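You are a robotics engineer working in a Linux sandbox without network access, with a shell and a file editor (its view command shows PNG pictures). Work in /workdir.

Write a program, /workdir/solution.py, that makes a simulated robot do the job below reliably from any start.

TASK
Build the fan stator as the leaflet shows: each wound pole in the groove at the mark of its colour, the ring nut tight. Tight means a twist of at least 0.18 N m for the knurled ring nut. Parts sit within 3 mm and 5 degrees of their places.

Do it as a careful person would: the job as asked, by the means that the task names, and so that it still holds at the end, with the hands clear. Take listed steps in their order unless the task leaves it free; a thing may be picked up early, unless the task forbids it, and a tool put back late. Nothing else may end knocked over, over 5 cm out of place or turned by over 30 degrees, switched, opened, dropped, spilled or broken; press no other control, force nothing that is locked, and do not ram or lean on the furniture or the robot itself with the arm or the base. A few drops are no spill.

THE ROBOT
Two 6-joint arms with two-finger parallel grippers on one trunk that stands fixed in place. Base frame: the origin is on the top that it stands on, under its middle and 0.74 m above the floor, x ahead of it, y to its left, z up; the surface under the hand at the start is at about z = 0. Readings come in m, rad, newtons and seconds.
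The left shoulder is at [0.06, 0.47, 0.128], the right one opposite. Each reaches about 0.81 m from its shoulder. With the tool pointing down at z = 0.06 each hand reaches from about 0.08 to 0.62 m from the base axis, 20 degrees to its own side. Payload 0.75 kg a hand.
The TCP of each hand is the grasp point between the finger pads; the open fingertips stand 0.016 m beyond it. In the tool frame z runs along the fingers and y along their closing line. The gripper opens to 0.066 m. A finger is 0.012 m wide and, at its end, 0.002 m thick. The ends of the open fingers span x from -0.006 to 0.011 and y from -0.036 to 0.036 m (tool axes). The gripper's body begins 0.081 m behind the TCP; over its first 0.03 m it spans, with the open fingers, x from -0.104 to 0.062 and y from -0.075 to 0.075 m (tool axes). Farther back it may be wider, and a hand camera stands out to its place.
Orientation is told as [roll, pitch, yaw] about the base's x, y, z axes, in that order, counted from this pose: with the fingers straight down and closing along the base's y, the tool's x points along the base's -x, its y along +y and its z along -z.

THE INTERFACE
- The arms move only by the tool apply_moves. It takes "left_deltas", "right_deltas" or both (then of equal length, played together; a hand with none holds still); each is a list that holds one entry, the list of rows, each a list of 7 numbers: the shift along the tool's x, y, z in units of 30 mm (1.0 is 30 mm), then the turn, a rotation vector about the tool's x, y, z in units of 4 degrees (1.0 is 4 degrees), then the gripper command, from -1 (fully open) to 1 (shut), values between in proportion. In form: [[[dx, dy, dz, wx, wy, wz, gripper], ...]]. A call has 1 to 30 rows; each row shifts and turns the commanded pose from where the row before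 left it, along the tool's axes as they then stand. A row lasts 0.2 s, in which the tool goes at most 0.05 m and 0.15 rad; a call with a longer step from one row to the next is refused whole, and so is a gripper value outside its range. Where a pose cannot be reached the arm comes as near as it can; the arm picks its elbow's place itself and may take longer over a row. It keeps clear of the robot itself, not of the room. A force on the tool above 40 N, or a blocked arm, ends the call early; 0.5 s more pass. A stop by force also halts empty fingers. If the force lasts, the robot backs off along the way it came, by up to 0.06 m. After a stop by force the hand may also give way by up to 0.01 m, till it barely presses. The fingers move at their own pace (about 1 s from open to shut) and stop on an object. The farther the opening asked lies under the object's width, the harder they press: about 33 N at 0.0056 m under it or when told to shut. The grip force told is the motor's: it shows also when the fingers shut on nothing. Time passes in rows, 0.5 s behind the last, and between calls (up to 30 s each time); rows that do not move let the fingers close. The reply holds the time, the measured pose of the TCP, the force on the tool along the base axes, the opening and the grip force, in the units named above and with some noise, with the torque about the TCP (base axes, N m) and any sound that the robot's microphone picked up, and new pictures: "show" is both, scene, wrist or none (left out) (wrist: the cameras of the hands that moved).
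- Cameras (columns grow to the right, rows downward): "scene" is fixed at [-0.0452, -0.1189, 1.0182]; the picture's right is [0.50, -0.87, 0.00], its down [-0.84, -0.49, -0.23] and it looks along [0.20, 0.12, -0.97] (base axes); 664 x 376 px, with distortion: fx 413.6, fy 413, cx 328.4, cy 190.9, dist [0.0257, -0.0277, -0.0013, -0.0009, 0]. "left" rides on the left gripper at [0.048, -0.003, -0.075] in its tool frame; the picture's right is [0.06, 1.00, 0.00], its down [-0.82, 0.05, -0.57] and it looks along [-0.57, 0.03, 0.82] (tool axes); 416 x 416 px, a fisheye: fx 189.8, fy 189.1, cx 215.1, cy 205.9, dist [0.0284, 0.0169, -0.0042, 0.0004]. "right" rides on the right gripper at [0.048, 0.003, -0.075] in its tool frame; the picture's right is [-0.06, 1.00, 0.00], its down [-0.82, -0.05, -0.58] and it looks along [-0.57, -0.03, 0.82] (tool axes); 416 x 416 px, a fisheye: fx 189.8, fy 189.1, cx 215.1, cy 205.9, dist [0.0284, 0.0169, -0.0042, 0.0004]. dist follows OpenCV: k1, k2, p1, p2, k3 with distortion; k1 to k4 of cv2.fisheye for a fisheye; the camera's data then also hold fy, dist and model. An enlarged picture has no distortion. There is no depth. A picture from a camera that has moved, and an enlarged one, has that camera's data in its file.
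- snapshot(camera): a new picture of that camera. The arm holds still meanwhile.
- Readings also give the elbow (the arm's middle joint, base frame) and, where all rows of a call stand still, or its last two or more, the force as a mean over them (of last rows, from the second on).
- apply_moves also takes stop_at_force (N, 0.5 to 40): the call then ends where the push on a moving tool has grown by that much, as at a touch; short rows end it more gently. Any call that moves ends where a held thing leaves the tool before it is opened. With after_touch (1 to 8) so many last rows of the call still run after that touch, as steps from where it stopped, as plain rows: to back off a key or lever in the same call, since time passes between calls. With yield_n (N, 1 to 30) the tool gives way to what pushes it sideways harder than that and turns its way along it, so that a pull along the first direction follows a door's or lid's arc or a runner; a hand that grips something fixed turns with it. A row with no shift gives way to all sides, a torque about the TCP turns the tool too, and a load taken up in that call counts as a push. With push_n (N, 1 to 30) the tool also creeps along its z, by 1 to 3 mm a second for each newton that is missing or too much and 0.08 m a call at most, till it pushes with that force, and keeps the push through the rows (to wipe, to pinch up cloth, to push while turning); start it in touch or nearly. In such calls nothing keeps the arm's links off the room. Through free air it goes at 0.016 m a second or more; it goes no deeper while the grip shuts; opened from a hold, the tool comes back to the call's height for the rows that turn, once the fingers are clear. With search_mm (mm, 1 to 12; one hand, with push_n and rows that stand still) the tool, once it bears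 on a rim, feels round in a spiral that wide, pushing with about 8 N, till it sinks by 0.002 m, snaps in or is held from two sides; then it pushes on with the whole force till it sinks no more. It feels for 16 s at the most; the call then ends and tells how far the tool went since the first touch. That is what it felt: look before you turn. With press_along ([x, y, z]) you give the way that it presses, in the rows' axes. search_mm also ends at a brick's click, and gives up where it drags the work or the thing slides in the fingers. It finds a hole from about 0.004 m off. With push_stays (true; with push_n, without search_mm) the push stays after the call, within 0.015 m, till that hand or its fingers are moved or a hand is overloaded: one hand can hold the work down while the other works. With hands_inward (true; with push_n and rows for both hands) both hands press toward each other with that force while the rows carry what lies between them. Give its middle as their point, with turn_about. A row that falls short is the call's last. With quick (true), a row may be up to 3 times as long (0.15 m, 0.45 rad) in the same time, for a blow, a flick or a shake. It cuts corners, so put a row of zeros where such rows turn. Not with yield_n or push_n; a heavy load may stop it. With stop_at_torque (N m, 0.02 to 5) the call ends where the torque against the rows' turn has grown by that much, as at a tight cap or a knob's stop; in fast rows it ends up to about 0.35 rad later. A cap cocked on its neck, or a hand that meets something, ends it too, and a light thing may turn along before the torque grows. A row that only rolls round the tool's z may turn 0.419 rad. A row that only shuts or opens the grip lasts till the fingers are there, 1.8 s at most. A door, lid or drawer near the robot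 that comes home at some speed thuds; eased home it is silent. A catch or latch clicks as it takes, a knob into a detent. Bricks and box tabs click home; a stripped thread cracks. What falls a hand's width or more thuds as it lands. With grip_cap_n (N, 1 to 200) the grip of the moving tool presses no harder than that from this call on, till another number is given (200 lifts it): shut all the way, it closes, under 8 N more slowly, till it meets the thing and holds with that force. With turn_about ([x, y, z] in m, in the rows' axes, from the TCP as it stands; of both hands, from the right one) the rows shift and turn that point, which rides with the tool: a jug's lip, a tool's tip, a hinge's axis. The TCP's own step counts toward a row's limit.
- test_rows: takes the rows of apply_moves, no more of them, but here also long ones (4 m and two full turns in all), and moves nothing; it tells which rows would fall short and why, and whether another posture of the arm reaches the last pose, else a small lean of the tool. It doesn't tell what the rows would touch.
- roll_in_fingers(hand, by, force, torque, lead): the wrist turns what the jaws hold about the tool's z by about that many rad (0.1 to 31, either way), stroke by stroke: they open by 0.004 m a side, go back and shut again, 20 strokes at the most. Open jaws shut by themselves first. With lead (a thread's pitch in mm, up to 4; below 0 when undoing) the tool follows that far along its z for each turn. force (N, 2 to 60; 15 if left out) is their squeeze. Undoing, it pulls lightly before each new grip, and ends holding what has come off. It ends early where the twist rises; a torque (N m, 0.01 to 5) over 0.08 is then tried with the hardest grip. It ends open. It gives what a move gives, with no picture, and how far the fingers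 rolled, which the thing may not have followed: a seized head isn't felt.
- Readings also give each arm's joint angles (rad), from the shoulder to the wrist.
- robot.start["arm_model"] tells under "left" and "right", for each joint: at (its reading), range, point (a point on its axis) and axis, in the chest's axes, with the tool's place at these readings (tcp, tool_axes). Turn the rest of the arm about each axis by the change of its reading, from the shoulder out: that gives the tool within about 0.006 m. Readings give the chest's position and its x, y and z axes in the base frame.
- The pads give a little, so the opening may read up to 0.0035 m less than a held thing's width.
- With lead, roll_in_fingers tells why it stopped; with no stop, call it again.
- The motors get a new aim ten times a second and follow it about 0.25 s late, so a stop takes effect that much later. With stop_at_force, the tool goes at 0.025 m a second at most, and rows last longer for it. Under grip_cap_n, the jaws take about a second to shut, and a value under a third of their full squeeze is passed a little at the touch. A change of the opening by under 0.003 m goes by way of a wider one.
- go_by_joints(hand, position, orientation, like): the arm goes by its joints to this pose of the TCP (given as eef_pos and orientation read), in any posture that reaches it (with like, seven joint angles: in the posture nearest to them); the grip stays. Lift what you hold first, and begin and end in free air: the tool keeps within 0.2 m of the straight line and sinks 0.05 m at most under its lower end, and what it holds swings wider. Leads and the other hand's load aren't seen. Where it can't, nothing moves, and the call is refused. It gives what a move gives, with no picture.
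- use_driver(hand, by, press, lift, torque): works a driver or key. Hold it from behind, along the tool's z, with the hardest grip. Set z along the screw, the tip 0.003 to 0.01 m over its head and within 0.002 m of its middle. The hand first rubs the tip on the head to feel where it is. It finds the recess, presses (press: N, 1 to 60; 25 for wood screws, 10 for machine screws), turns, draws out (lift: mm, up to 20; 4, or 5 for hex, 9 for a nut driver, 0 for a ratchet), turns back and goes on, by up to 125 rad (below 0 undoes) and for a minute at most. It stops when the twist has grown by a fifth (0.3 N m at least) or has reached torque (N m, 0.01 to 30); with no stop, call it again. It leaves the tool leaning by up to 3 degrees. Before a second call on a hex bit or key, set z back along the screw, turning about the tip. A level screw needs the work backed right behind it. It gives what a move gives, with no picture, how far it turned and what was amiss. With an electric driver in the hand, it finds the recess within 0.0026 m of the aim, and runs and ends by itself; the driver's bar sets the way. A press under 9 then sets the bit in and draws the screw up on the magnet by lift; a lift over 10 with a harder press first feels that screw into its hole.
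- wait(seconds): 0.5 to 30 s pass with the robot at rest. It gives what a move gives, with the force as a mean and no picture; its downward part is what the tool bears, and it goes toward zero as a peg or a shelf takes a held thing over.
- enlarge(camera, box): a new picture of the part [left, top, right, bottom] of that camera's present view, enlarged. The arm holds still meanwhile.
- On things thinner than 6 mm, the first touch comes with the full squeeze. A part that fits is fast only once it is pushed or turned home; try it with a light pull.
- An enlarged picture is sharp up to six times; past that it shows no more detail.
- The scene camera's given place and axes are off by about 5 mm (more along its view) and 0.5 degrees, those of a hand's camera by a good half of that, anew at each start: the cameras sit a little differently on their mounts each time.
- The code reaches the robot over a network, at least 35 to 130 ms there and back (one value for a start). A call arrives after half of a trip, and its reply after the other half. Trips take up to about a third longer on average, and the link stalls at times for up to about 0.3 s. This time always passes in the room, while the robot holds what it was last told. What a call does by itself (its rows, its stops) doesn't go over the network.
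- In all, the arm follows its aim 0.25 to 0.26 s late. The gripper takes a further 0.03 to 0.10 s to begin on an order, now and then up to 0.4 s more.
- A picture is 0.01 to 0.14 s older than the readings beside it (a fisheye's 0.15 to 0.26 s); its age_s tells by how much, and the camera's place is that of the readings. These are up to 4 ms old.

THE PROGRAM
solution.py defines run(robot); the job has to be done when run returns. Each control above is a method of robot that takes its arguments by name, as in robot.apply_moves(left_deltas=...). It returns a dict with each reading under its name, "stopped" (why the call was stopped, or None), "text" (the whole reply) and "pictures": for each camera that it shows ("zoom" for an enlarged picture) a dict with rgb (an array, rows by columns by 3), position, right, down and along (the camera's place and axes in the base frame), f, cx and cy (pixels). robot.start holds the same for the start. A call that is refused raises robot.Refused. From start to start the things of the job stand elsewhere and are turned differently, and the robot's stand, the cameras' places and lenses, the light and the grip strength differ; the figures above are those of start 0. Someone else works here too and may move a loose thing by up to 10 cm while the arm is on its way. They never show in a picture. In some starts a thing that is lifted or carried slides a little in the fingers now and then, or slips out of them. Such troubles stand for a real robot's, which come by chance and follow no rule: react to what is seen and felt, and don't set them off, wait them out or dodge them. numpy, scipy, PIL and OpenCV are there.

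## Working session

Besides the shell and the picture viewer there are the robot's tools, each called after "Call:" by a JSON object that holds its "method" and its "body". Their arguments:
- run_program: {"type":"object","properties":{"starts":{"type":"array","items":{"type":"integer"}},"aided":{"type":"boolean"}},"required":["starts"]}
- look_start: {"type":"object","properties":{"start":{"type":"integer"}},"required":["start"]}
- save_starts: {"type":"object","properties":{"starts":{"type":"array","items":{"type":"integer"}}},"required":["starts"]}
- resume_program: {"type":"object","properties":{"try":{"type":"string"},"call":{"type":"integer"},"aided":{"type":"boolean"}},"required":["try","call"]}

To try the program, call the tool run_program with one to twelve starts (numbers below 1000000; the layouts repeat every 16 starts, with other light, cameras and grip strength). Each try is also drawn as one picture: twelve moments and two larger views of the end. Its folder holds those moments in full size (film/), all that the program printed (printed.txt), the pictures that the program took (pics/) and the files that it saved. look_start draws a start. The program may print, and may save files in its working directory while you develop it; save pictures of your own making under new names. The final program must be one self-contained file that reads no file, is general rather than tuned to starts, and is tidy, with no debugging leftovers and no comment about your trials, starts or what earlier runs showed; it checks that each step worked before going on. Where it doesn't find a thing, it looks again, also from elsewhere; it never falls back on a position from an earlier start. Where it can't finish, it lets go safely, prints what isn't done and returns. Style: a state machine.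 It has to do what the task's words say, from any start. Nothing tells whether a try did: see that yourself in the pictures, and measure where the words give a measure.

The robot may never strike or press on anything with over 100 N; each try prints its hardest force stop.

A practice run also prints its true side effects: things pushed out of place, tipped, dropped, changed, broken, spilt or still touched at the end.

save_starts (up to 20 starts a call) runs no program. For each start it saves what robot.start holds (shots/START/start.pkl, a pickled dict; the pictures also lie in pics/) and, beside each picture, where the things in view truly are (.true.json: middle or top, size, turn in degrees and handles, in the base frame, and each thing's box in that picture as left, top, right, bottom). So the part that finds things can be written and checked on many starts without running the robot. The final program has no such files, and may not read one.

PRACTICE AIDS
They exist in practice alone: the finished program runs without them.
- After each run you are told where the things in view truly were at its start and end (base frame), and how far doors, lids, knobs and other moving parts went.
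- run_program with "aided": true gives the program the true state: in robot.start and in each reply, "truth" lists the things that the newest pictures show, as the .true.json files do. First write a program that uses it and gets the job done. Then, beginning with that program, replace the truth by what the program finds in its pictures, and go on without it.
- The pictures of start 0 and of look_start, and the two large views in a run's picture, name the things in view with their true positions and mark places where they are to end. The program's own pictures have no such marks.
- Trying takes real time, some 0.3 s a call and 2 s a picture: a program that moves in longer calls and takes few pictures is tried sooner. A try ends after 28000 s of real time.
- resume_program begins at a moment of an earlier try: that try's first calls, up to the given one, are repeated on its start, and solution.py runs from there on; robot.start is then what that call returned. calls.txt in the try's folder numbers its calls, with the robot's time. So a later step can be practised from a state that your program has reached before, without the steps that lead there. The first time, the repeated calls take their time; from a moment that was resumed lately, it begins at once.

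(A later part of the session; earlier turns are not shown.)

View /tmp/m.png

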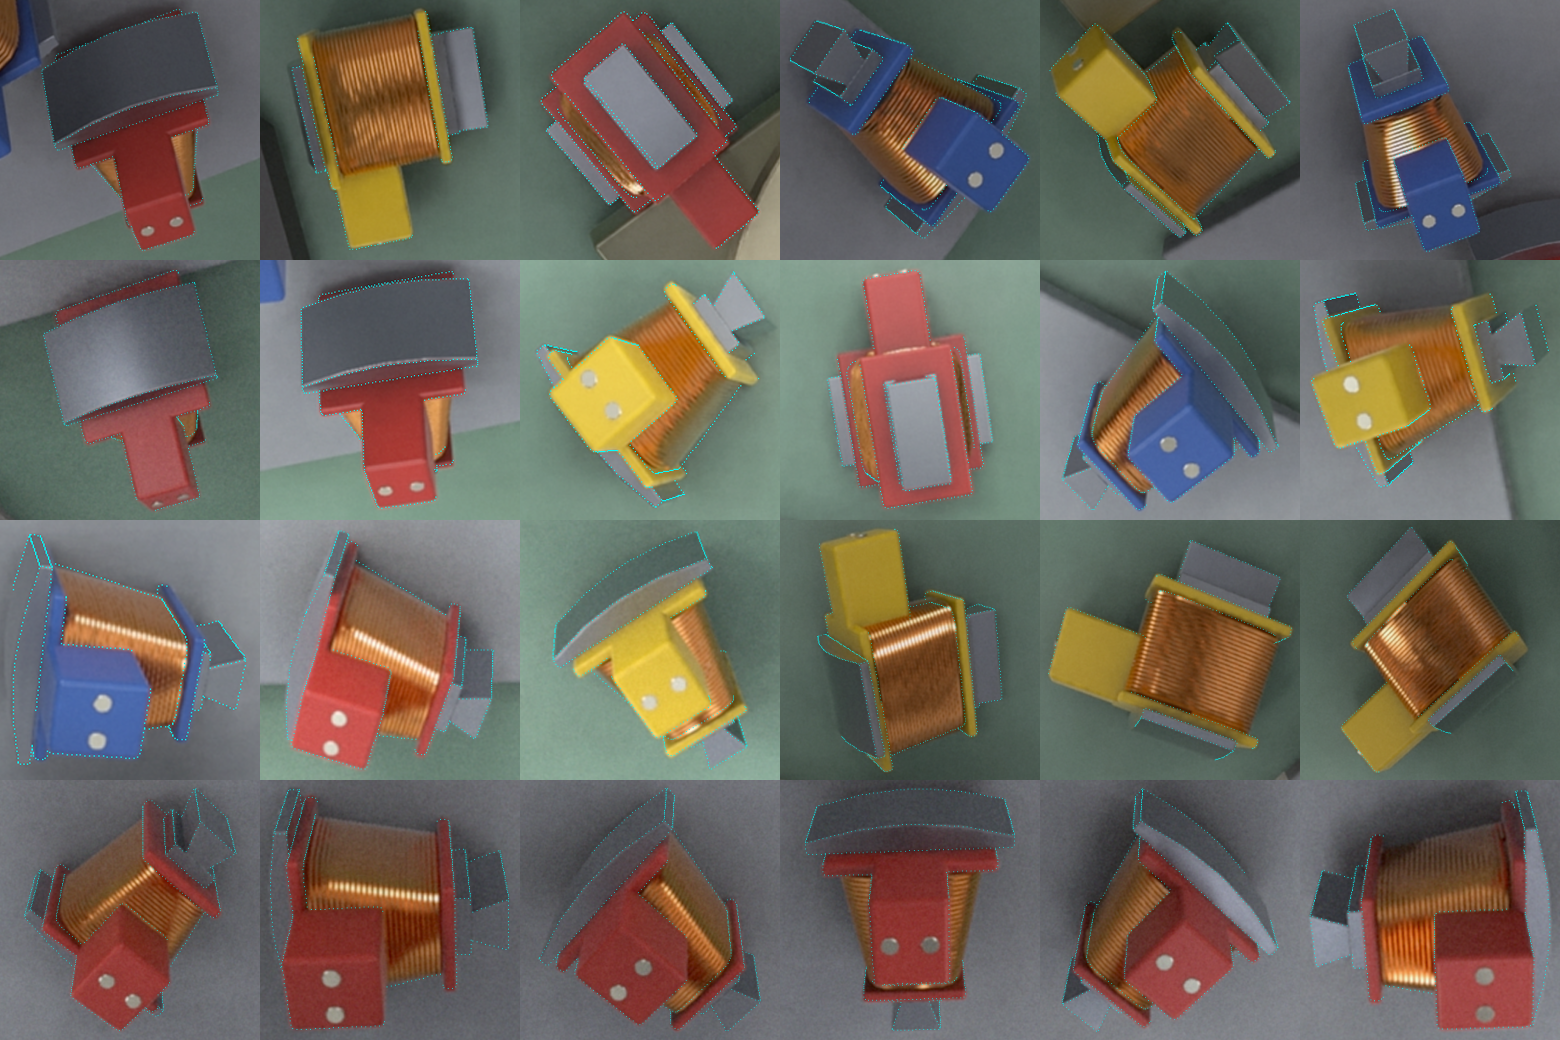

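```bash
cd /workdir; ls; ls src dev runs; cat src/a_geometry.py src/b_shapes.py
```

```text
dev
pics
runs
shots
solution.py
src
start0
dev:
__pycache__
an1.py
base.py
cal1.py
cal2.py
col1.py
col2.py
data1.py
fit.py
fithub.py
fithub2.py
fitpole.py
lib.py
m1.py
mont.py
t_pole.py
walls.py

runs:
002_start13
003_start13
004_start3
005_start3
006_start3
007_start0
007_start1
007_start15
007_start8
007_start9

src:
a_geometry.py
b_shapes.py
c_camera.py
d_finders.py
import cv2
import numpy as np
from scipy.optimize import least_squares
from scipy.spatial import ConvexHull
from scipy.spatial.transform import Rotation

MM = 0.001
DEG = np.pi / 180
X, Y, Z = np.eye(3)
TOOL_DOWN = np.diag([-1.0, 1.0, -1.0])


# ---------------------------------------------------------------- poses

def turn(vector):
    return cv2.Rodrigues(np.asarray(vector, float))[0]


def turn_vector(matrix):
    return Rotation.from_matrix(matrix).as_rotvec()


def pose(rotation=np.eye(3), position=(0, 0, 0)):
    out = np.eye(4)
    out[:3, :3], out[:3, 3] = rotation, position
    return out


def shift(vector):
    return pose(position=vector)


def inverse(frame):
    return pose(frame[:3, :3].T, -frame[:3, :3].T @ frame[:3, 3])


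def apply(frame, points):
    return np.asarray(points) @ frame[:3, :3].T + frame[:3, 3]


def nudged(frame, step, pivot=(0, 0, 0)):
    """The frame shifted by step[:3] and turned by step[3:] about its own point pivot."""
    rotation = turn(step[3:]) @ frame[:3, :3]
    return pose(rotation, apply(frame, pivot) + step[:3] - rotation @ pivot)


def difference(goal, frame, pivot=(0, 0, 0)):
    """The step for which nudged(frame, step, pivot) is the goal."""
    return np.r_[apply(goal, pivot) - apply(frame, pivot), turn_vector(goal[:3, :3] @ frame[:3, :3].T)]


def norm(vectors):
    return np.linalg.norm(vectors, axis=-1)


def unit(vectors):
    return vectors / np.maximum(norm(vectors), 1e-12)[..., None]


def heading(angle):
    return np.array([np.cos(angle), np.sin(angle), 0.0])


def wrapped(angle):
    return (angle + np.pi) % (2 * np.pi) - np.pi


def swing(start, end):
    """The smallest rotation that takes one direction to another."""
    axis = np.cross(start, end)
    return turn(unit(axis) * np.arctan2(norm(axis), start @ end))


def tool_down(yaw, position):
    return pose(turn(Z * yaw) @ TOOL_DOWN, position)
# ---------------------------------------------------------------- shapes of the parts

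NOTHING, STEEL, PLASTIC, COPPER, CREAM, RED, YELLOW, BLUE, BLACK, BRASS = range(10)


class Shape:
    """A union of convex solids, each given by its corners in mm and its material."""

    def __init__(self, solids, spacing=0.8):
        planes, owners, edges = [], [], []
        for index, (corners, _) in enumerate(solids):
            hull = ConvexHull(np.asarray(corners, float))
            faces = np.unique(hull.equations.round(5), axis=0)
            planes.append(faces)
            owners += [index] * len(faces)
            for i, j in ((i, j) for i, near in enumerate(hull.neighbors) for j in near if i < j):
                first, second = hull.equations[[i, j], :3]
                if first @ second < 0.99999:
                    a, b = hull.points[np.intersect1d(hull.simplices[i], hull.simplices[j])]
                    count = max(1, round(norm(b - a) / spacing))
                    edges += [np.r_[(a + (b - a) * (k + 0.5) / count) * MM, unit(b - a), first, second, index]
                              for k in range(count)]
        planes, edges = np.vstack(planes), np.array(edges)
        self.normals, self.offsets = planes[:, :3].astype(np.float32), planes[:, 3] * MM
        self.first_plane = np.searchsorted(owners, np.arange(len(solids)))
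        self.materials = np.array([material for _, material in solids])
        self.solids = [np.asarray(corners, float) * MM for corners, _ in solids]
        self.corners = np.vstack(self.solids)
        self.centre = (self.corners.min(0) + self.corners.max(0)) / 2
        self.points, self.tangents, self.left, self.right = np.split(edges[:, :12], 4, axis=1)
        self.owners = edges[:, 12].astype(int)

    def cast(self, eye, directions):
        """Distance to the first solid along each ray from the eye, and that solid's number or -1."""
        slope = self.normals @ directions.T.astype(np.float32)
        slope[slope == 0] = 1e-9
        reach = -(self.normals @ eye + self.offsets).astype(np.float32)[:, None] / slope
        entries, exits = np.where(slope < 0, reach, 0), np.where(slope > 0, reach, 9)
        distance, solid = np.full(len(directions), 9.0), np.full(len(directions), -1)
        for index, (a, b) in enumerate(zip(self.first_plane, np.r_[self.first_plane[1:], len(slope)])):
            entry = entries[a:b].max(0)
            hit = (entry < exits[a:b].min(0)) & (entry < distance)
            distance[hit], solid[hit] = entry[hit], index
        return distance, solid

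    def material_of(self, solid):
        return np.where(solid < 0, NOTHING, self.materials[solid])

    def outline(self, eye, wanted):
        """Edge points seen from the eye: place, direction across, material behind and ahead."""
        sight = unit(self.points - eye)
        front_left, front_right = (sight * self.left).sum(1) < 0, (sight * self.right).sum(1) < 0
        sharp = (self.left * self.right).sum(1) < 0.6
        across = np.cross(sight, self.tangents)
        chosen = wanted & ((front_left ^ front_right) | (front_left & front_right & sharp)) & (norm(across) > 0.2)
        points, across, owners = self.points[chosen], unit(across[chosen]), self.owners[chosen]
        depth = norm(points - eye)
        (d0, s0), (d1, s1) = (self.cast(eye, unit(points + side * across - eye)) for side in (-0.15 * MM, 0.15 * MM))
        m0, m1 = self.material_of(s0), self.material_of(s1)
        seen = (np.minimum(d0, d1) > depth - 1.2 * MM) & ((s0 == owners) | (s1 == owners))
        crease = (m0 == STEEL) & ((s0 == s1) | (np.abs(d0 - d1) > 3 * MM))
        keep = seen & ((m0 != m1) | crease)
        return points[keep], across[keep], m0[keep], m1[keep]


def prism(polygon, bottom, top):
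    return np.array([(x, y, z) for z in (bottom, top) for x, y in polygon], float)


def mirrored(half):
    return list(half) + [(x, -y) for x, y in half]


def circle(radius, count=32):
    return [radius * heading(2 * np.pi * k / count)[:2] for k in range(count)]


def block(near, far, half_width, bottom, top, bevel=0.0):
    corners = prism(mirrored([(near, half_width), (far, half_width)]), bottom, top)
    inward = np.sign(corners.mean(0) - corners) * bevel
    return np.vstack([corners + inward * (1 - axis) for axis in (X, Y, Z)]) if bevel else corners


def winding(x, half_width, bottom, top, radius):
    arc = [(radius * np.cos(a), radius * np.sin(a)) for a in np.linspace(0, np.pi / 2, 4)]
    return [(x, side * (half_width - radius + dy), z)
            for dy, dz in arc for side in (1, -1) for z in (top - radius + dz, bottom + radius - dz)]


# The hub's frame stands on the bench under the shaft; its x points at a red mark.
GROOVES = 9
PITCH = 2 * np.pi / GROOVES
MARKS = (RED, YELLOW, BLUE)
PLATE_TOP, DISC_TOP, HUB_TOP, SHAFT_TOP = 12 * MM, 18 * MM, 43 * MM, 68 * MM
MARK_RADIUS = 64.25 * MM


def hub_solids():
    corner = np.tan(PITCH / 2)
    flank = np.array([(20.15, 4.97, 0), (26.0, 3.11, 0), (26.0, 26.0 * corner, 0)])
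    tooth = np.vstack([flank, flank[:2] * (1, -1, 1) @ turn(Z * PITCH).T])[:, :2]
    turns = [turn(Z * PITCH * k).T for k in range(GROOVES)]
    core = [(np.array([20.15, 20.15 * corner, 0]) @ t)[:2] for t in turns]
    return ([(prism(circle(69.05, 48), 12, 18), CREAM), (prism(core, 18, 43), STEEL),
             (np.vstack([prism(circle(5.95, 16), 43, 67), prism(circle(5.03, 16), 43, 68)]), STEEL)]
            + [(prism(tooth, 18, 43) @ t, STEEL) for t in turns]
            + [(block(59.7, 68.8, 7, 17.9, 18.1) @ t, MARKS[k % 3]) for k, t in enumerate(turns)])


# A pole's frame is that of the hub turned to its groove and raised to the disc: x runs from dovetail to shoe.
def pole_solids():
    return [(prism(mirrored([(20.5, 4.5), (26.6, 2.45)]), 5, 25), STEEL),
            (block(26.6, 29.2, 5, 5, 25), STEEL),
            (block(29.2, 31.5, 8.9, 0, 29.6, 0.45), PLASTIC),
            (winding(31.5, 7.7, 2, 28, 2.5) + winding(52.2, 12.5, 2, 28, 2.5), COPPER),
            (block(52.2, 54.4, 14, 0, 29.6, 0.45), PLASTIC),
            (block(40.4, 54.4, 5.8, 27.8, 45, 0.45), PLASTIC),
            (prism(mirrored([(54.4, 17), (56.3, 17), (58.0, 9), (58.7, 2)]), 5, 25), STEEL)]
```

```bash
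cd /workdir; cat src/c_camera.py src/d_finders.py
```

```text
# ---------------------------------------------------------------- pictures

TABLE_TINT = np.array([0.79, 1.0, 0.88])
# Tints are (red - green, green - blue) as shares of the brightness.
COLOUR = {NOTHING: (-0.02, 0.01), STEEL: (0.0, 0.0), BLACK: (0.0, 0.0), CREAM: (0.01, 0.065), BRASS: (0.04, 0.11),
          COPPER: (0.21, 0.15), RED: (0.35, 0.01), YELLOW: (0.08, 0.26), BLUE: (-0.09, -0.23)}
# Middle and half width of the hue in degrees, and the least strength of the tint.
HUES = {RED: (0, 13, 0.13), COPPER: (36, 22, 0.10), YELLOW: (75, 15, 0.14), BLUE: (248, 18, 0.12),
        BRASS: (75, 22, 0.05)}


class View:
    """One picture, white-balanced, with its lens and the camera's frame."""

    def __init__(self, picture, gains, frame):
        self.rgb = np.asarray(picture["rgb"], np.float32) * np.float32(gains)
        self.frame = frame
        self.focus = np.array([picture["f"], picture.get("fy", picture["f"])])
        self.middle = np.array([picture["cx"], picture["cy"]])
        self.model, self.dist = picture.get("model"), np.array(picture.get("dist", ()), float)
        self.size = np.array(self.rgb.shape[1::-1])
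        smooth = cv2.GaussianBlur(self.rgb, (0, 0), 0.7)
        red, green, blue = cv2.split(smooth)
        total = red + green + blue + 20
        self.chroma = cv2.merge([(red - green) / total, (green - blue) / total])
        self.light = np.log(smooth + 15)

    def share(self, material):
        """For each pixel, from 0 to 1, how much it has the colour of this material."""
        middle, half, least = HUES[material]
        strength, hue = cv2.cartToPolar(*cv2.split(self.chroma), angleInDegrees=True)
        off = np.abs((hue - middle + 180) % 360 - 180)
        return np.clip(0.5 + (half - off) / 6, 0, 1) * np.clip(0.5 + (strength / least - 1) * 2, 0, 1)

    def pixels(self, points):
        """Where points, given in the camera's frame, show in the picture."""
        if self.model == "fisheye":
            radius = norm(points[..., :2])
            angle = np.arctan2(radius, points[..., 2])
            bent = angle * np.polyval(np.r_[self.dist[::-1], 1], angle ** 2)
            flat = points[..., :2] * (bent / np.maximum(radius, 1e-9))[..., None]
        else:
            flat = points[..., :2] / np.maximum(points[..., 2:], 1e-4)
            if self.model == "radial":
                square = np.minimum((flat ** 2).sum(-1, keepdims=True), 1.5)
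                flat = flat * (1 + self.dist[0] * square + self.dist[1] * square ** 2)
        return flat * self.focus + self.middle

    def project(self, points):
        return self.pixels(apply(inverse(self.frame), points))

    def inside(self, pixels, margin=0):
        return ((pixels >= margin) & (pixels <= self.size - 1 - margin)).all(-1)

    def rays(self, pixels):
        """Directions in the camera's frame for pixels of an enlarged picture."""
        flat = (pixels - self.middle) / self.focus
        return unit(np.concatenate([flat, np.ones_like(flat[..., :1])], -1))


def sample(image, pixels):
    return cv2.remap(image, pixels.astype(np.float32), None, cv2.INTER_LINEAR, borderMode=cv2.BORDER_REPLICATE)


def camera_frame(picture):
    axes = np.array([picture["right"], picture["down"], picture["along"]]).T
    return pose(Rotation.from_matrix(axes).as_matrix(), picture["position"])


def white_balance(picture):
    """Channel gains that give the green bench its own tint."""
    rgb = np.asarray(picture["rgb"], float).reshape(-1, 3)
    bench = rgb[(rgb[:, 1] > 1.12 * rgb[:, 0]) & (rgb[:, 1] > 1.02 * rgb[:, 2]) & (rgb[:, 1] > 40) & (rgb[:, 1] < 230)]
    return TABLE_TINT / np.median(bench / bench[:, 1:2], axis=0) if len(bench) > 2000 else np.ones(3)


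class Fit:
    """Lays a shape's edges over those of an enlarged picture; poses are in the camera's frame."""

    def __init__(self, view, shape, colour=RED, screens=()):
        self.view, self.shape, self.screens = view, shape, screens
        self.tints = np.array([COLOUR[colour if m == PLASTIC else m] for m in range(len(COLOUR) + 1)], np.float32)

    def edges(self, frame):
        """Visible edge points with their pixels, normals and expected change of tint."""
        view, shape = self.view, self.shape
        wanted = view.inside(view.pixels(apply(frame, shape.points)), 3)
        points, across, behind, ahead = shape.outline(inverse(frame)[:3, 3], wanted)
        placed = apply(frame, points)
        free = np.ones(len(points), bool)
        for screen, place in self.screens:
            for side in (-0.5 * MM, 0.5 * MM):
                rays = unit(apply(frame, points + side * across)) @ place[:3, :3]
                free &= screen.cast(inverse(place)[:3, 3], rays)[0] > norm(placed) + 0.5 * MM
        pixels = view.pixels(placed)
        along = np.cross(unit(placed), across @ frame[:3, :3].T)
        normals = unit(view.pixels(placed + 1e-4 * along) - pixels)[:, ::-1] * (1, -1)
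        normals *= np.sign(((view.pixels(apply(frame, points + 1e-4 * across)) - pixels) * normals).sum(1))[:, None]
        return points[free], pixels[free], normals[free], (self.tints[ahead] - self.tints[behind])[free]

    def response(self, pixels, normals, change, offsets, width):
        """How well the picture shows each edge at each offset along its normal, about 1 for a clear one."""
        steps = np.arange(offsets[0] - width, offsets[-1] + width + 0.01, 0.5)
        line = pixels[:, None] + normals[:, None] * steps[:, None]
        aside = normals[:, None, ::-1] * (1.2, -1.2)
        count = round(2 * width)

        def contrast(image):
            total = np.cumsum(sum(sample(image, line + k * aside) for k in (-1, 0, 1)) / 3, axis=1)
            total = np.concatenate([0 * total[:, :1], total], axis=1)
            ahead = total[:, 2 * count + 1:] - total[:, count + 1:-count]
            return (ahead - total[:, count:-count - 1] + total[:, :-2 * count - 1]) / count

        size = norm(change)
        tinted = (contrast(self.view.chroma) * unit(change)[:, None]).sum(2) / np.maximum(size, 0.05)[:, None]
        plain = norm(contrast(self.view.light)) / 0.5
        return np.where(size[:, None] > 0.12, np.maximum(tinted, 0), plain)

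    def slide(self, frame, reach):
        """The pose moved across the picture, by at most reach, to where most edges agree."""
        points, pixels, normals, change = self.edges(frame)
        if len(points) < 20:
            return frame
        every = slice(None, None, max(1, len(points) // 350))
        pixels, normals, change = pixels[every], normals[every], change[every]
        centre = apply(frame, points.mean(0))
        span = reach * self.view.focus[0] / centre[2]
        grid = np.linspace(-span, span, 2 * int(min(span / 1.5, 15)) + 3)
        moves = np.stack(np.meshgrid(grid, grid), -1).reshape(-1, 2)
        width = max(1.5, grid[1] - grid[0])
        at, half = pixels[:, None] + moves, normals[:, None] * width
        size = norm(change)[:, None]
        tinted = ((sample(self.view.chroma, at + half) - sample(self.view.chroma, at - half)) * change[:, None]).sum(2)
        plain = norm(sample(self.view.light, at + half) - sample(self.view.light, at - half)) / 0.5
        score = np.where(size > 0.12, tinted / np.maximum(size, 0.05) ** 2, plain).clip(0, 0.8).mean(0)
        move = moves[np.argmax(score * (1 - 0.05 * (norm(moves) / span) ** 2))]
        return shift(np.r_[move * centre[2] / self.view.focus, 0]) @ frame

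    def refine(self, frame, reaches=(6, 4, 2.5, 2, 1.5), slack=(0.01, 0.2)):
        """Robust least squares on the edges; slack says how far (m, rad) the first guess may be off."""
        first, centre = frame, self.shape.centre
        prior = np.repeat(1 / np.array(slack), 3) * 3
        self.quality, self.count = 0.0, 0
        for reach in reaches:
            points, pixels, normals, change = self.edges(frame)
            if len(points) < 20:
                return frame
            offsets = np.arange(-2 * reach - 1, 2 * reach + 1.01) / 2
            response = self.response(pixels, normals, change, offsets, 1.0 if reach < 2.2 else min(reach / 2 // 0.5 * 0.5 + 0.5, 3))
            best = 1 + np.argmax((np.sqrt(response) * np.exp(-0.25 * (offsets / reach) ** 2))[:, 1:-1], axis=1)
            before, peak, after = (response[np.arange(len(best)), best + k] for k in (-1, 0, 1))
            found = offsets[best] + np.clip(0.25 * (before - after) / np.minimum(before - 2 * peak + after, -1e-6), -0.5, 0.5)
            strength = np.clip((peak - 0.06) / 0.3, 0, 1) * (peak >= np.maximum(before, after))
            targets = pixels + normals * found[:, None]
            for _ in range(4):
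                placed = apply(frame, points)
                miss = ((targets - self.view.pixels(placed)) * normals).sum(1)
                pull = np.c_[normals, -(normals * placed[:, :2]).sum(1) / placed[:, 2]] * self.view.focus[0] / placed[:, 2:]
                jacobian = np.c_[pull, np.cross(placed - apply(frame, centre), pull)]
                weight = strength / (1 + (miss / (0.3 * reach)) ** 2)
                weighted = jacobian.T * weight
                step = np.linalg.solve(weighted @ jacobian + np.diag(prior ** 2),
                                       weighted @ miss + prior ** 2 * difference(first, frame, centre))
                frame = nudged(frame, step, centre)
            self.quality, self.count = np.mean(strength * (np.abs(miss) < 1.0)), len(points)
        return frame
# ---------------------------------------------------------------- finding parts in a close picture

POLE = Shape(pole_solids(), 0.7)
# Which way is up, in its own frame, for a pole that stands, lies on a side or lies on its shoe.
POLE_RESTS = unit(np.array([(0, 0, 1), (-0.31, 0.95, 0), (-0.31, -0.95, 0), (-1, 0, 0)]))


def facing(direction):
    """A camera's axes when it is swung to look along this direction."""
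    return swing(Z, unit(direction))


def raster(count, cell):
    steps = (np.arange(count) - (count - 1) / 2) * cell
    return np.stack(np.meshgrid(steps, steps, [0.0]), -1)[:, :, 0]


class PoleFinder:
    """Gives a pole's whole pose: outlines from all sides make the guesses, edges refine them."""
    CELLS, CELL, PLAY, DISTANCE = 30, 2 * MM, 4, 0.15

    def __init__(self, count=260):
        height = 1 - (2 * np.arange(count) + 1) / count
        around = np.arange(count) * np.pi * (3 - 5 ** 0.5)
        self.sights = [facing(np.sqrt(1 - h * h) * heading(a) + h * Z) for h, a in zip(height, around)]
        rays = unit(raster(self.CELLS, self.CELL).reshape(-1, 3) + self.DISTANCE * Z)
        outlines = []
        for sight in self.sights:
            seen = POLE.material_of(POLE.cast(POLE.centre - self.DISTANCE * sight[:, 2], rays @ sight.T)[1])
            for material in (PLASTIC, COPPER):
                mask = (seen == material).astype(np.float32).reshape(self.CELLS, -1)
                outlines.append(cv2.GaussianBlur(mask, (0, 0), 0.5))
        self.outlines = np.array(outlines).reshape(count, -1)

    def guesses(self, view, shares, point):
        """Likely poses, in the camera's frame, of the pole whose middle is near the point."""
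        plastic, copper = (cv2.GaussianBlur(s, (0, 0), 0.35 * self.CELL * view.focus[0] / point[2]) for s in shares)
        gains = cv2.merge([2.0 * plastic - 0.8 + 0.2 * copper, 1.6 * copper - 0.7 + 0.2 * plastic])
        grid = raster(self.CELLS + 2 * self.PLAY, self.CELL)
        turns = [facing(point) @ turn(Z * a) for a in np.arange(0, 360, 12) * DEG]
        scores = []
        for axes in turns:
            patch = sample(gains, view.pixels(point + grid @ axes.T))
            windows = np.lib.stride_tricks.sliding_window_view(patch, (self.CELLS, self.CELLS), (0, 1))
            scores.append(self.outlines @ windows.reshape(-1, self.outlines.shape[1]).T)
        scores = np.array(scores)
        best, place = scores.max(2), scores.argmax(2)
        rotations = np.einsum("aij,bkj->abik", np.array(turns), np.array(self.sights))
        up = np.einsum("i,abij->abj", view.frame[2, :3], rotations)
        choices = [np.where(up @ rest > np.cos(16 * DEG), best, -1e9).argmax() for rest in POLE_RESTS]
        free = np.where(up[..., 2] > -0.4, best, -1e9).ravel()
        for _ in range(4):
            choices.append(free.argmax())
            free[np.einsum("abij,ij->ab", rotations, rotations.reshape(-1, 3, 3)[choices[-1]]).ravel() > 2.8] = -1e9
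        frames = []
        for a, b in (np.unravel_index(c, best.shape) for c in dict.fromkeys(choices)):
            if best[a, b] > 0.6 * best.max():
                row, column = np.array(divmod(place[a, b], 2 * self.PLAY + 1)) - self.PLAY
                middle = point + turns[a] @ np.array([column, row, 0]) * self.CELL
                frames.append(pose(rotations[a, b], middle - rotations[a, b] @ POLE.centre))
        return frames

    @staticmethod
    def agreement(view, shares, frame):
        """How well the plastic and the copper of a pole at this pose cover those of the picture, 0 to 1."""
        middle = apply(frame, POLE.centre)
        points = middle + raster(56, 1.05 * MM).reshape(-1, 3) @ facing(middle).T
        solid = POLE.cast(inverse(frame)[:3, 3], unit(points) @ frame[:3, :3])[1]
        near = cv2.dilate((solid >= 0).astype(np.uint8).reshape(56, 56), np.ones((7, 7))).ravel() > 0
        pixels = view.pixels(points)
        common = either = 0
        for material, share in zip((PLASTIC, COPPER), shares):
            drawn = (POLE.material_of(solid) == material)[near & view.inside(pixels)]
            shown = sample(share, pixels[None])[0][near & view.inside(pixels)]
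            common, either = common + (drawn * shown).sum(), either + np.maximum(drawn, shown).sum()
        return common / max(either, 1)

    def find(self, view, colour, point, known=None):
        """The pose in the base frame, and its score, of the pole of this colour near the point."""
        shares, fit = (view.share(colour), view.share(COPPER)), Fit(view, POLE, colour)
        to_camera = inverse(view.frame)
        middle = apply(to_camera, point)
        for radius in (36 * MM, 28 * MM):
            grid = middle + raster(40, radius / 20).reshape(-1, 3) @ facing(middle).T
            weight = sample(shares[0] + 0.5 * shares[1], view.pixels(grid)[None])[0] * (norm(grid - middle) < radius)
            if weight.sum() < 20:
                return None, 0.0
            middle = weight @ grid / weight.sum()
        frames = self.guesses(view, shares, middle)
        if known is not None:
            frames.append(fit.slide(to_camera @ known, 5 * MM))
        scale = view.focus[0] / middle[2] * MM
        found = []
        for frame in frames:
            frame = fit.refine(frame, np.maximum(np.array([3, 2.2, 1.6, 1.2, 0.9, 0.7, 0.5, 0.4]) * scale, 1.5))
            placed = view.frame @ frame
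            lowest = apply(placed, POLE.corners)[:, 2].min()
            resting = (POLE_RESTS @ placed[2, :3]).max() > np.cos(6 * DEG)
            score = self.agreement(view, shares, frame) + 0.5 * fit.quality + 0.02 * resting
            found.append((score - 10 * max(0, -lowest - 6 * MM), len(found), placed))
        return max(found)[::-2] if found else (None, 0.0)
```

```bash
cd /workdir; cat dev/base.py dev/lib.py dev/mont.py; cat dev/cal1.py; cat solution.py
```

```text
import numpy as np, cv2, pickle, time
from scipy.spatial.transform import Rotation as Rot
R0 = np.diag([-1., 1, -1])
def ori(o): return Rot.from_euler('xyz', o).as_matrix() @ R0
def rpy(R): return Rot.from_matrix(R @ R0).as_euler('xyz')
def rv(R): return Rot.from_matrix(R).as_rotvec()
def rm(v): return Rot.from_rotvec(v).as_matrix()
class Dev:
    def __init__(s, robot):
        s.r = robot; s.last = dict(robot.start); s.log = []; s.f = open('log.txt', 'w')
        s.cmd = {h: s.pose(h) for h in ('left', 'right')}; s.g = {'left': -1., 'right': -1.}
    def p(s, *a): print(*a, file=s.f, flush=True)
    def pose(s, h): return np.array(s.last[h + '_eef_pos']), ori(s.last[h + '_orientation'])
    def call(s, name, **k):
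        t = time.time(); r = getattr(s.r, name)(**k)
        s.last.update({a: b for a, b in r.items()})
        s.log.append((name, k, r, time.time() - t, {h: (c[0].copy(), c[1].copy()) for h, c in s.cmd.items()}))
        return r
    def rows(s, h, p, R, step=0.03, turn=0.12, g=None, n=None):
        p0, Ra = s.cmd[h]; w = rv(Ra.T @ R)
        n = n or max(1, int(np.ceil(max(np.linalg.norm(p - p0) / step, np.linalg.norm(w) / turn))))
        if g is not None: s.g[h] = g
        out = []
        for i in range(n):
            Ri = Ra @ rm(w * i / n)
            out.append(list(Ri.T @ (p - p0) / n / 0.03) + list(w / n / np.radians(4)) + [s.g[h]])
        return out
    def go(s, h, p, R=None, step=0.03, turn=0.12, g=None, n=None, hold=0, **k):
        p = np.array(p, float); R = s.cmd[h][1] if R is None else R
        rows = s.rows(h, p, R, step, turn, g, n) + [[0] * 6 + [s.g[h]]] * hold
        s.cmd[h] = (p, R)
        for i in range(0, len(rows), 30):
            r = s.call('apply_moves', **{h + '_deltas': [[[float(x) for x in q] for q in rows[i:i + 30]]]}, **k)
        s.show(h, r); return r
    def show(s, h, r):
        q, Q = s.pose(h); p, R = s.cmd[h]
        s.p(h[0], 't%.1f' % s.last['t'], 'pos', np.round(q * 1000, 1), 'err', np.round((q - p) * 1000, 1), 'rot', np.round(np.degrees(rv(Q @ R.T)), 2), 'F', s.last[h + '_wrist_force'], 'op', s.last[h + '_opening'], s.last[h + '_grip_force'], r['stopped'] or '')
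    def snap(s, cam, name=None):
        r = s.call('snapshot', camera=cam); p = r['pictures'][cam]
        if name: cv2.imwrite(name + '.png', p['rgb'][:, :, ::-1])
        return p
    def zoom(s, cam, box, name=None):
        r = s.call('enlarge', camera=cam, box=[int(b) for b in box]); p = r['pictures']['zoom']
        if name: cv2.imwrite(name + '.png', p['rgb'][:, :, ::-1])
        return p
    def save(s): pickle.dump((s.r.start, s.log), open('log.pkl', 'wb'))
class Kin:
    IDX = [0, 1, 3, 4, 5, 6]
    def __init__(s, start, h):
        m = start['arm_model'][h]; C = np.array(start['chest axes']).T; o = np.array(start['chest position'])
        C = np.eye(3); o = np.array([0, 0, 0.128])
        s.at = np.array(m['at'])[s.IDX]; s.pt = np.array(m['point'])[s.IDX] @ C.T + o
        s.ax = np.array(m['axis'])[s.IDX] @ C.T; s.ax /= np.linalg.norm(s.ax, axis=1)[:, None]
        s.rng = np.array(m['range'])[s.IDX]
        s.p = C @ m['tcp'] + o; s.R = Rot.from_matrix(C @ np.array(m['tool_axes']).T).as_matrix()
    def fk(s, q, jac=False):
        R = np.eye(3); t = np.zeros(3); A = []; P = []
        for a, p, d in zip(s.ax, s.pt, q - s.at):
            A.append(R @ a); P.append(R @ p + t)
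            Q = rm(a * d); t = R @ (p - Q @ p) + t; R = R @ Q
        p = R @ s.p + t
        if jac:
            A = np.array(A); P = np.array(P)
            return p, R @ s.R, np.vstack([np.cross(A, p - P).T, A.T])
        return p, R @ s.R
    def ik(s, p, R, q):
        q = np.array(q, float)
        for i in range(50):
            a, B, J = s.fk(q, True); e = np.r_[p - a, rv(R @ B.T)]
            if np.abs(e).max() < 1e-7: break
            d = np.linalg.solve(J.T @ J + 1e-7 * np.eye(6), J.T @ e); q += d * min(1, 0.3 / np.abs(d).max())
        return q
def joints(r, h): return np.array(r[h + '_joint angles'])[Kin.IDX]
def axes(pic): return np.array([pic['right'], pic['down'], pic['along']], float)
def project(pic, P):
    X = (np.atleast_2d(P) - pic['position']) @ axes(pic).T
    f = np.array([pic['f'], pic.get('fy', pic['f'])]); c = np.array([pic['cx'], pic['cy']])
    if pic.get('model') == 'fisheye':
        r = np.hypot(X[:, 0], X[:, 1]); th = np.arctan2(r, X[:, 2]); k = pic['dist']
        d = th * (1 + k[0] * th**2 + k[1] * th**4 + k[2] * th**6 + k[3] * th**8)
        return X[:, :2] * (d / np.maximum(r, 1e-9))[:, None] * f + c
    u = X[:, :2] / X[:, 2:]
    if pic.get('model') == 'radial':
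        k1, k2, p1, p2, k3 = pic['dist']; x, y = u.T; r2 = x * x + y * y; s = 1 + k1 * r2 + k2 * r2**2 + k3 * r2**3
        u = np.c_[x * s + 2 * p1 * x * y + p2 * (r2 + 2 * x * x), y * s + p1 * (r2 + 2 * y * y) + 2 * p2 * x * y]
    return u * f + c
class Dev2(Dev):
    def __init__(s, robot):
        super().__init__(robot); s.k = {h: Kin(robot.start, h) for h in ('left', 'right')}; s.mount = {}
        for h in s.k:
            p, R = s.pose(h); c = robot.start['pictures'][h]
            s.mount[h] = (R.T @ (c['position'] - p), axes(c) @ R, {a: b for a, b in c.items() if a != 'rgb'})
    def cam(s, h):
        p, R = s.pose(h); o, A, c = s.mount[h]; c = dict(c); c['position'] = p + R @ o
        c['right'], c['down'], c['along'] = A @ R.T; return c
    def look(s, h, P, half, name=None):
        u = project(s.cam(h), P)[0]; u = np.clip(u, half, 416 - half)
        return s.zoom(h, [u[0] - half, u[1] - half, u[0] + half, u[1] + half], name)
    def jmove(s, h, p, R, like=None, **k):
        K = s.k[h]; q0 = K.ik(*s.cmd[h], joints(s.last, h))
        g = q0.copy(); q1 = K.ik(np.array(p), R, g)
        q1[5] = (q1[5] + np.pi) % (2 * np.pi) - np.pi
        if (q1 < K.rng[:, 0]).any() or (q1 > K.rng[:, 1]).any(): s.p('out of range', q1); return False
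        pa, Ra = s.cmd[h]
        n = int(np.ceil(max(np.abs(q1 - q0).max() / 0.09, np.linalg.norm(p - pa) / 0.03, 1))); rows = []
        for i in range(1, n + 1):
            pi, Ri = K.fk(q0 + (q1 - q0) * i / n); rows += s.rows(h, pi, Ri, n=1); s.cmd[h] = (pi, Ri)
        for i in range(0, len(rows), 30):
            r = s.call('apply_moves', **{h + '_deltas': [[[float(x) for x in q] for q in rows[i:i + 30]]]}, **k)
        s.show(h, r); return True
def qrows(d, h, Q, **k):
    K = d.k[h]; rows = []
    for q in Q:
        pi, Ri = K.fk(q); rows += d.rows(h, pi, Ri, n=1); d.cmd[h] = (pi, Ri)
    return d.call('apply_moves', **{h + '_deltas': [[[float(x) for x in q] for q in rows]]}, **k)
import glob, pickle, sys, os, time
for _f in sorted(glob.glob('/workdir/src/[a-y]_*.py')):
    exec(compile(open(_f).read(), _f, 'exec'))
sys.path.insert(0, '/workdir/dev')
from mont import mont
np.set_printoptions(suppress=True, linewidth=200, precision=2)
def overlay(fit, frame, k=1.5, im=None, col=(255, 255, 0), crop=False):
    if im is None: im = cv2.resize((255 * (fit.view.rgb.clip(0, 255) / 255) ** 0.8).astype(np.uint8)[:, :, ::-1], None, fx=k, fy=k, interpolation=cv2.INTER_CUBIC)
    U = fit.edges(frame)[1]
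    for u in U:
        x, y = np.round((u + .5) * k - .5).astype(int); im[y:y + 1, x:x + 1] = col
    if crop and len(U):
        c = ((U.min(0) + U.max(0)) / 2 * k); r = (U.max(0) - U.min(0)).max() * k / 2 + 12
        im = cv2.getRectSubPix(im, (int(2 * r), int(2 * r)), tuple(np.round(c) + .5 * (1 - int(2 * r) % 2)))
    return im
import sys, cv2, numpy as np, glob, os
def mont(ims, cols, out='/tmp/m.png', size=None, names=None):
    if size: ims = [cv2.resize(i, (int(i.shape[1] * size / i.shape[0]), size), interpolation=cv2.INTER_AREA if size < i.shape[0] else cv2.INTER_CUBIC) for i in ims]
    H = max(i.shape[0] for i in ims); W = max(i.shape[1] for i in ims); rows = -(-len(ims) // cols)
    M = np.zeros((H * rows, W * cols, 3), np.uint8)
    for k, i in enumerate(ims):
        y, x = k // cols * H, k % cols * W; M[y:y + i.shape[0], x:x + i.shape[1]] = i
        if names: cv2.putText(M, str(names[k]), (x + 3, y + 14), 0, 0.45, (255, 0, 255), 1)
    cv2.imwrite(out, M)
if __name__ == '__main__':
    fs = sys.argv[3:]
    mont([cv2.imread(f) for f in fs], int(sys.argv[1]), size=int(sys.argv[2]) or None, names=[os.path.basename(f)[:-4] for f in fs])
from lib import *
import base
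HUB=Shape(hub_solids(),1.5)
def marks(view, frame):
    obj=[];img=[]
    M=np.array([heading(PITCH*k)*MARK_RADIUS+Z*DISC_TOP for k in range(9)]); u=view.pixels(apply(frame,M)); B=[]
    for c in MARKS:
        t=np.array(COLOUR[c]); m=(view.chroma@t/(t@t)>0.45)&(norm(view.chroma-t*(view.chroma@t/(t@t))[...,None])<0.07)
        n,l,st,ce=cv2.connectedComponentsWithStats(m.astype(np.uint8)); B.append(ce[1:][st[1:,4]>15])
    best=(0,)
    for k in range(9):
        for b in B[k%3]:
            d=b-u[k]
            if norm(d)>70: continue
            D=[norm(B[j%3]-u[j]-d) if len(B[j%3]) else np.array([99]) for j in range(9)]; sc=sum(max(0,16-x.min()) for x in D)
            if sc>best[0]: best=(sc,[(j,B[j%3][D[j].argmin()]) for j in range(9) if D[j].min()<16])
    if not best[0] or len(best[1])<5: return None
    k=[x[0] for x in best[1]]; U=np.array([x[1] for x in best[1]])
    r=least_squares(lambda d:np.r_[(view.pixels(apply(nudged(frame,d),M[k]))-U).ravel(),d*[30,30,30,8,8,8]],np.zeros(6),loss='soft_l1',x_scale=.01)
    return nudged(frame,r.x)
out={}; ims=[]
for run in sorted(glob.glob('/workdir/runs/007*')):
    s,l=pickle.load(open(run+'/log.pkl','rb')); hub=[t['centre'] for n,a,r,_,_ in l for t in r['truth'] if 'hub' in t['name']][0]
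    H=pose(turn(Z*np.pi),[hub[0],hub[1],0]); G={h:white_balance(s['pictures'][h]) for h in ('left','right')}; obs=[]
    for n,a,r,t,c in l:
        if n=='apply_moves': last=r
        if a.get('what')=='hub':
            h=a['camera']; pic=r['pictures']['zoom']; v=View(pic,G[h],camera_frame(pic)); f=marks(v,inverse(v.frame)@H)
            if f is None: print('no marks'); continue
            F=Fit(v,HUB); t0=time.time(); f=F.refine(f); dt=time.time()-t0
            T=pose(base.ori(last[h+'_orientation']),last[h+'_eef_pos'])
            if F.quality>0.25: obs.append((h,base.joints(last,h),T,v.frame,f,F.quality,base.Kin(s,h).ik(*c[h],base.joints(last,h))))
            else: print('bad',F.quality)
            ims.append(overlay(F,f,1))
    print(run,len(obs),np.round([o[5] for o in obs],2).min(),dt); out[run]=(s['arm_model'],H,obs,{k:s[k] for k in ('chest axes','chest position','arm_model')})
pickle.dump(out,open('/tmp/cal.pkl','wb')); mont(ims[3:60:10],3)
import sys; sys.path.insert(0, '/workdir/dev')
from base import *
BODY = np.array([[x, y, z] for x in (-.115, -.03, .062) for y in (-.075, 0, .075) for z in (-.081, -.14)] + [[0, y, .016] for y in (-.036, .036)])
def run(robot):
    d = Dev2(robot); rng = np.random.default_rng(1); T = {}
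    def note():
        for t in d.last.get('truth', []): T[(t['name'], tuple(t['centre']))] = t
    def safe(h, q):
        K = d.k[h]; p, R = K.fk(q); P = p + BODY @ R.T
        if (q < K.rng[:, 0] + .05).any() or (q > K.rng[:, 1] - .05).any(): return False
        if h == 'left' and .47 + (-.3 * np.sin(q[1]) + .045) * np.sin(q[0]) + .06 * abs(np.cos(q[0])) > hub[1] + .605: return False
        if P[:, 2].min() < .075 or (np.hypot(P[:, 0] + .02, P[:, 1]) < .09).any(): return False
        if ((P[:, 0] > hub[0] + .08 + .42 * P[:, 2]) & (abs(P[:, 1] - hub[1]) < .28) & (P[:, 2] < .3)).any(): return False
        return True
    def goto(h, p, R):
        K = d.k[h]; q0 = K.ik(*d.cmd[h], joints(d.last, h)); q1 = K.ik(np.array(p), R, q0); q1[5] = (q1[5] + np.pi) % (2 * np.pi) - np.pi
        if np.linalg.norm(K.fk(q1)[0] - p) > 1e-4 or not all(safe(h, q0 + (q1 - q0) * s) for s in np.linspace(0.15, 1, 10)): return False
        return d.jmove(h, p, R)
    try:
        note()
        for h, s in (('left', 1), ('right', -1)):
            d.jmove(h, [.30, .5 * (d.cmd[h][0][1] + s * .42), .22], ori([0, 0, 0])); d.jmove(h, [.36, s * .42, .2], ori([0, 0, 0]))
        for c in ('scene', 'left', 'right'): d.snap(c); note()
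        hub = np.array([t for t in T.values() if 'hub' in t['name']][0]['centre'])
        for h, s in (('left', 1), ('right', -1)):
            n = 0; goto(h, [.3, s * .2, .2], ori([0, 0, 0]))
            for i in range(3000):
                p = np.array([rng.uniform(.08, .36), s * rng.uniform(-.08, .33), rng.uniform(.1, .26)])
                R = ori([rng.normal() * .25, rng.normal() * .3, rng.uniform(-np.pi, np.pi)])
                o, A, _ = d.mount[h]; v = R.T @ (hub - p) - o; u = A @ v; dist = np.linalg.norm(v)
                if dist > .33 or np.linalg.norm(u[:2]) > .95 * u[2] or u[1] > -.15 * u[2]: continue
                if goto(h, p, R):
                    d.look(h, hub, min(100, 190 * (.08 / dist + .09))); d.log[-1][1]['what'] = 'hub'; n += 1
                    if n == 18: break
            goto(h, [.3, s * .2, .2], ori([0, 0, 0]))
            for t in list(T.values()):
                c = np.array(t['centre'])
                if not any(k in t['name'] for k in ('wound', 'connection', 'nut')) or s * (c[1] - hub[1]) < 0: continue
                for i in range(300):
                    R = ori([rng.normal() * .15, rng.normal() * .3, rng.uniform(-np.pi, np.pi)])
                    p = c + R @ [rng.uniform(0, .04), 0, -rng.uniform(.08, .11)]
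                    if goto(h, p, R):
                        d.look(h, c, 55); d.log[-1][1]['what'] = t; break
            goto(h, [.3, s * .2, .2], ori([0, 0, 0])); d.snap(h)
            d.jmove(h, [.36, s * .42, .2], ori([0, 0, 0]))
    finally:
        d.save()
```

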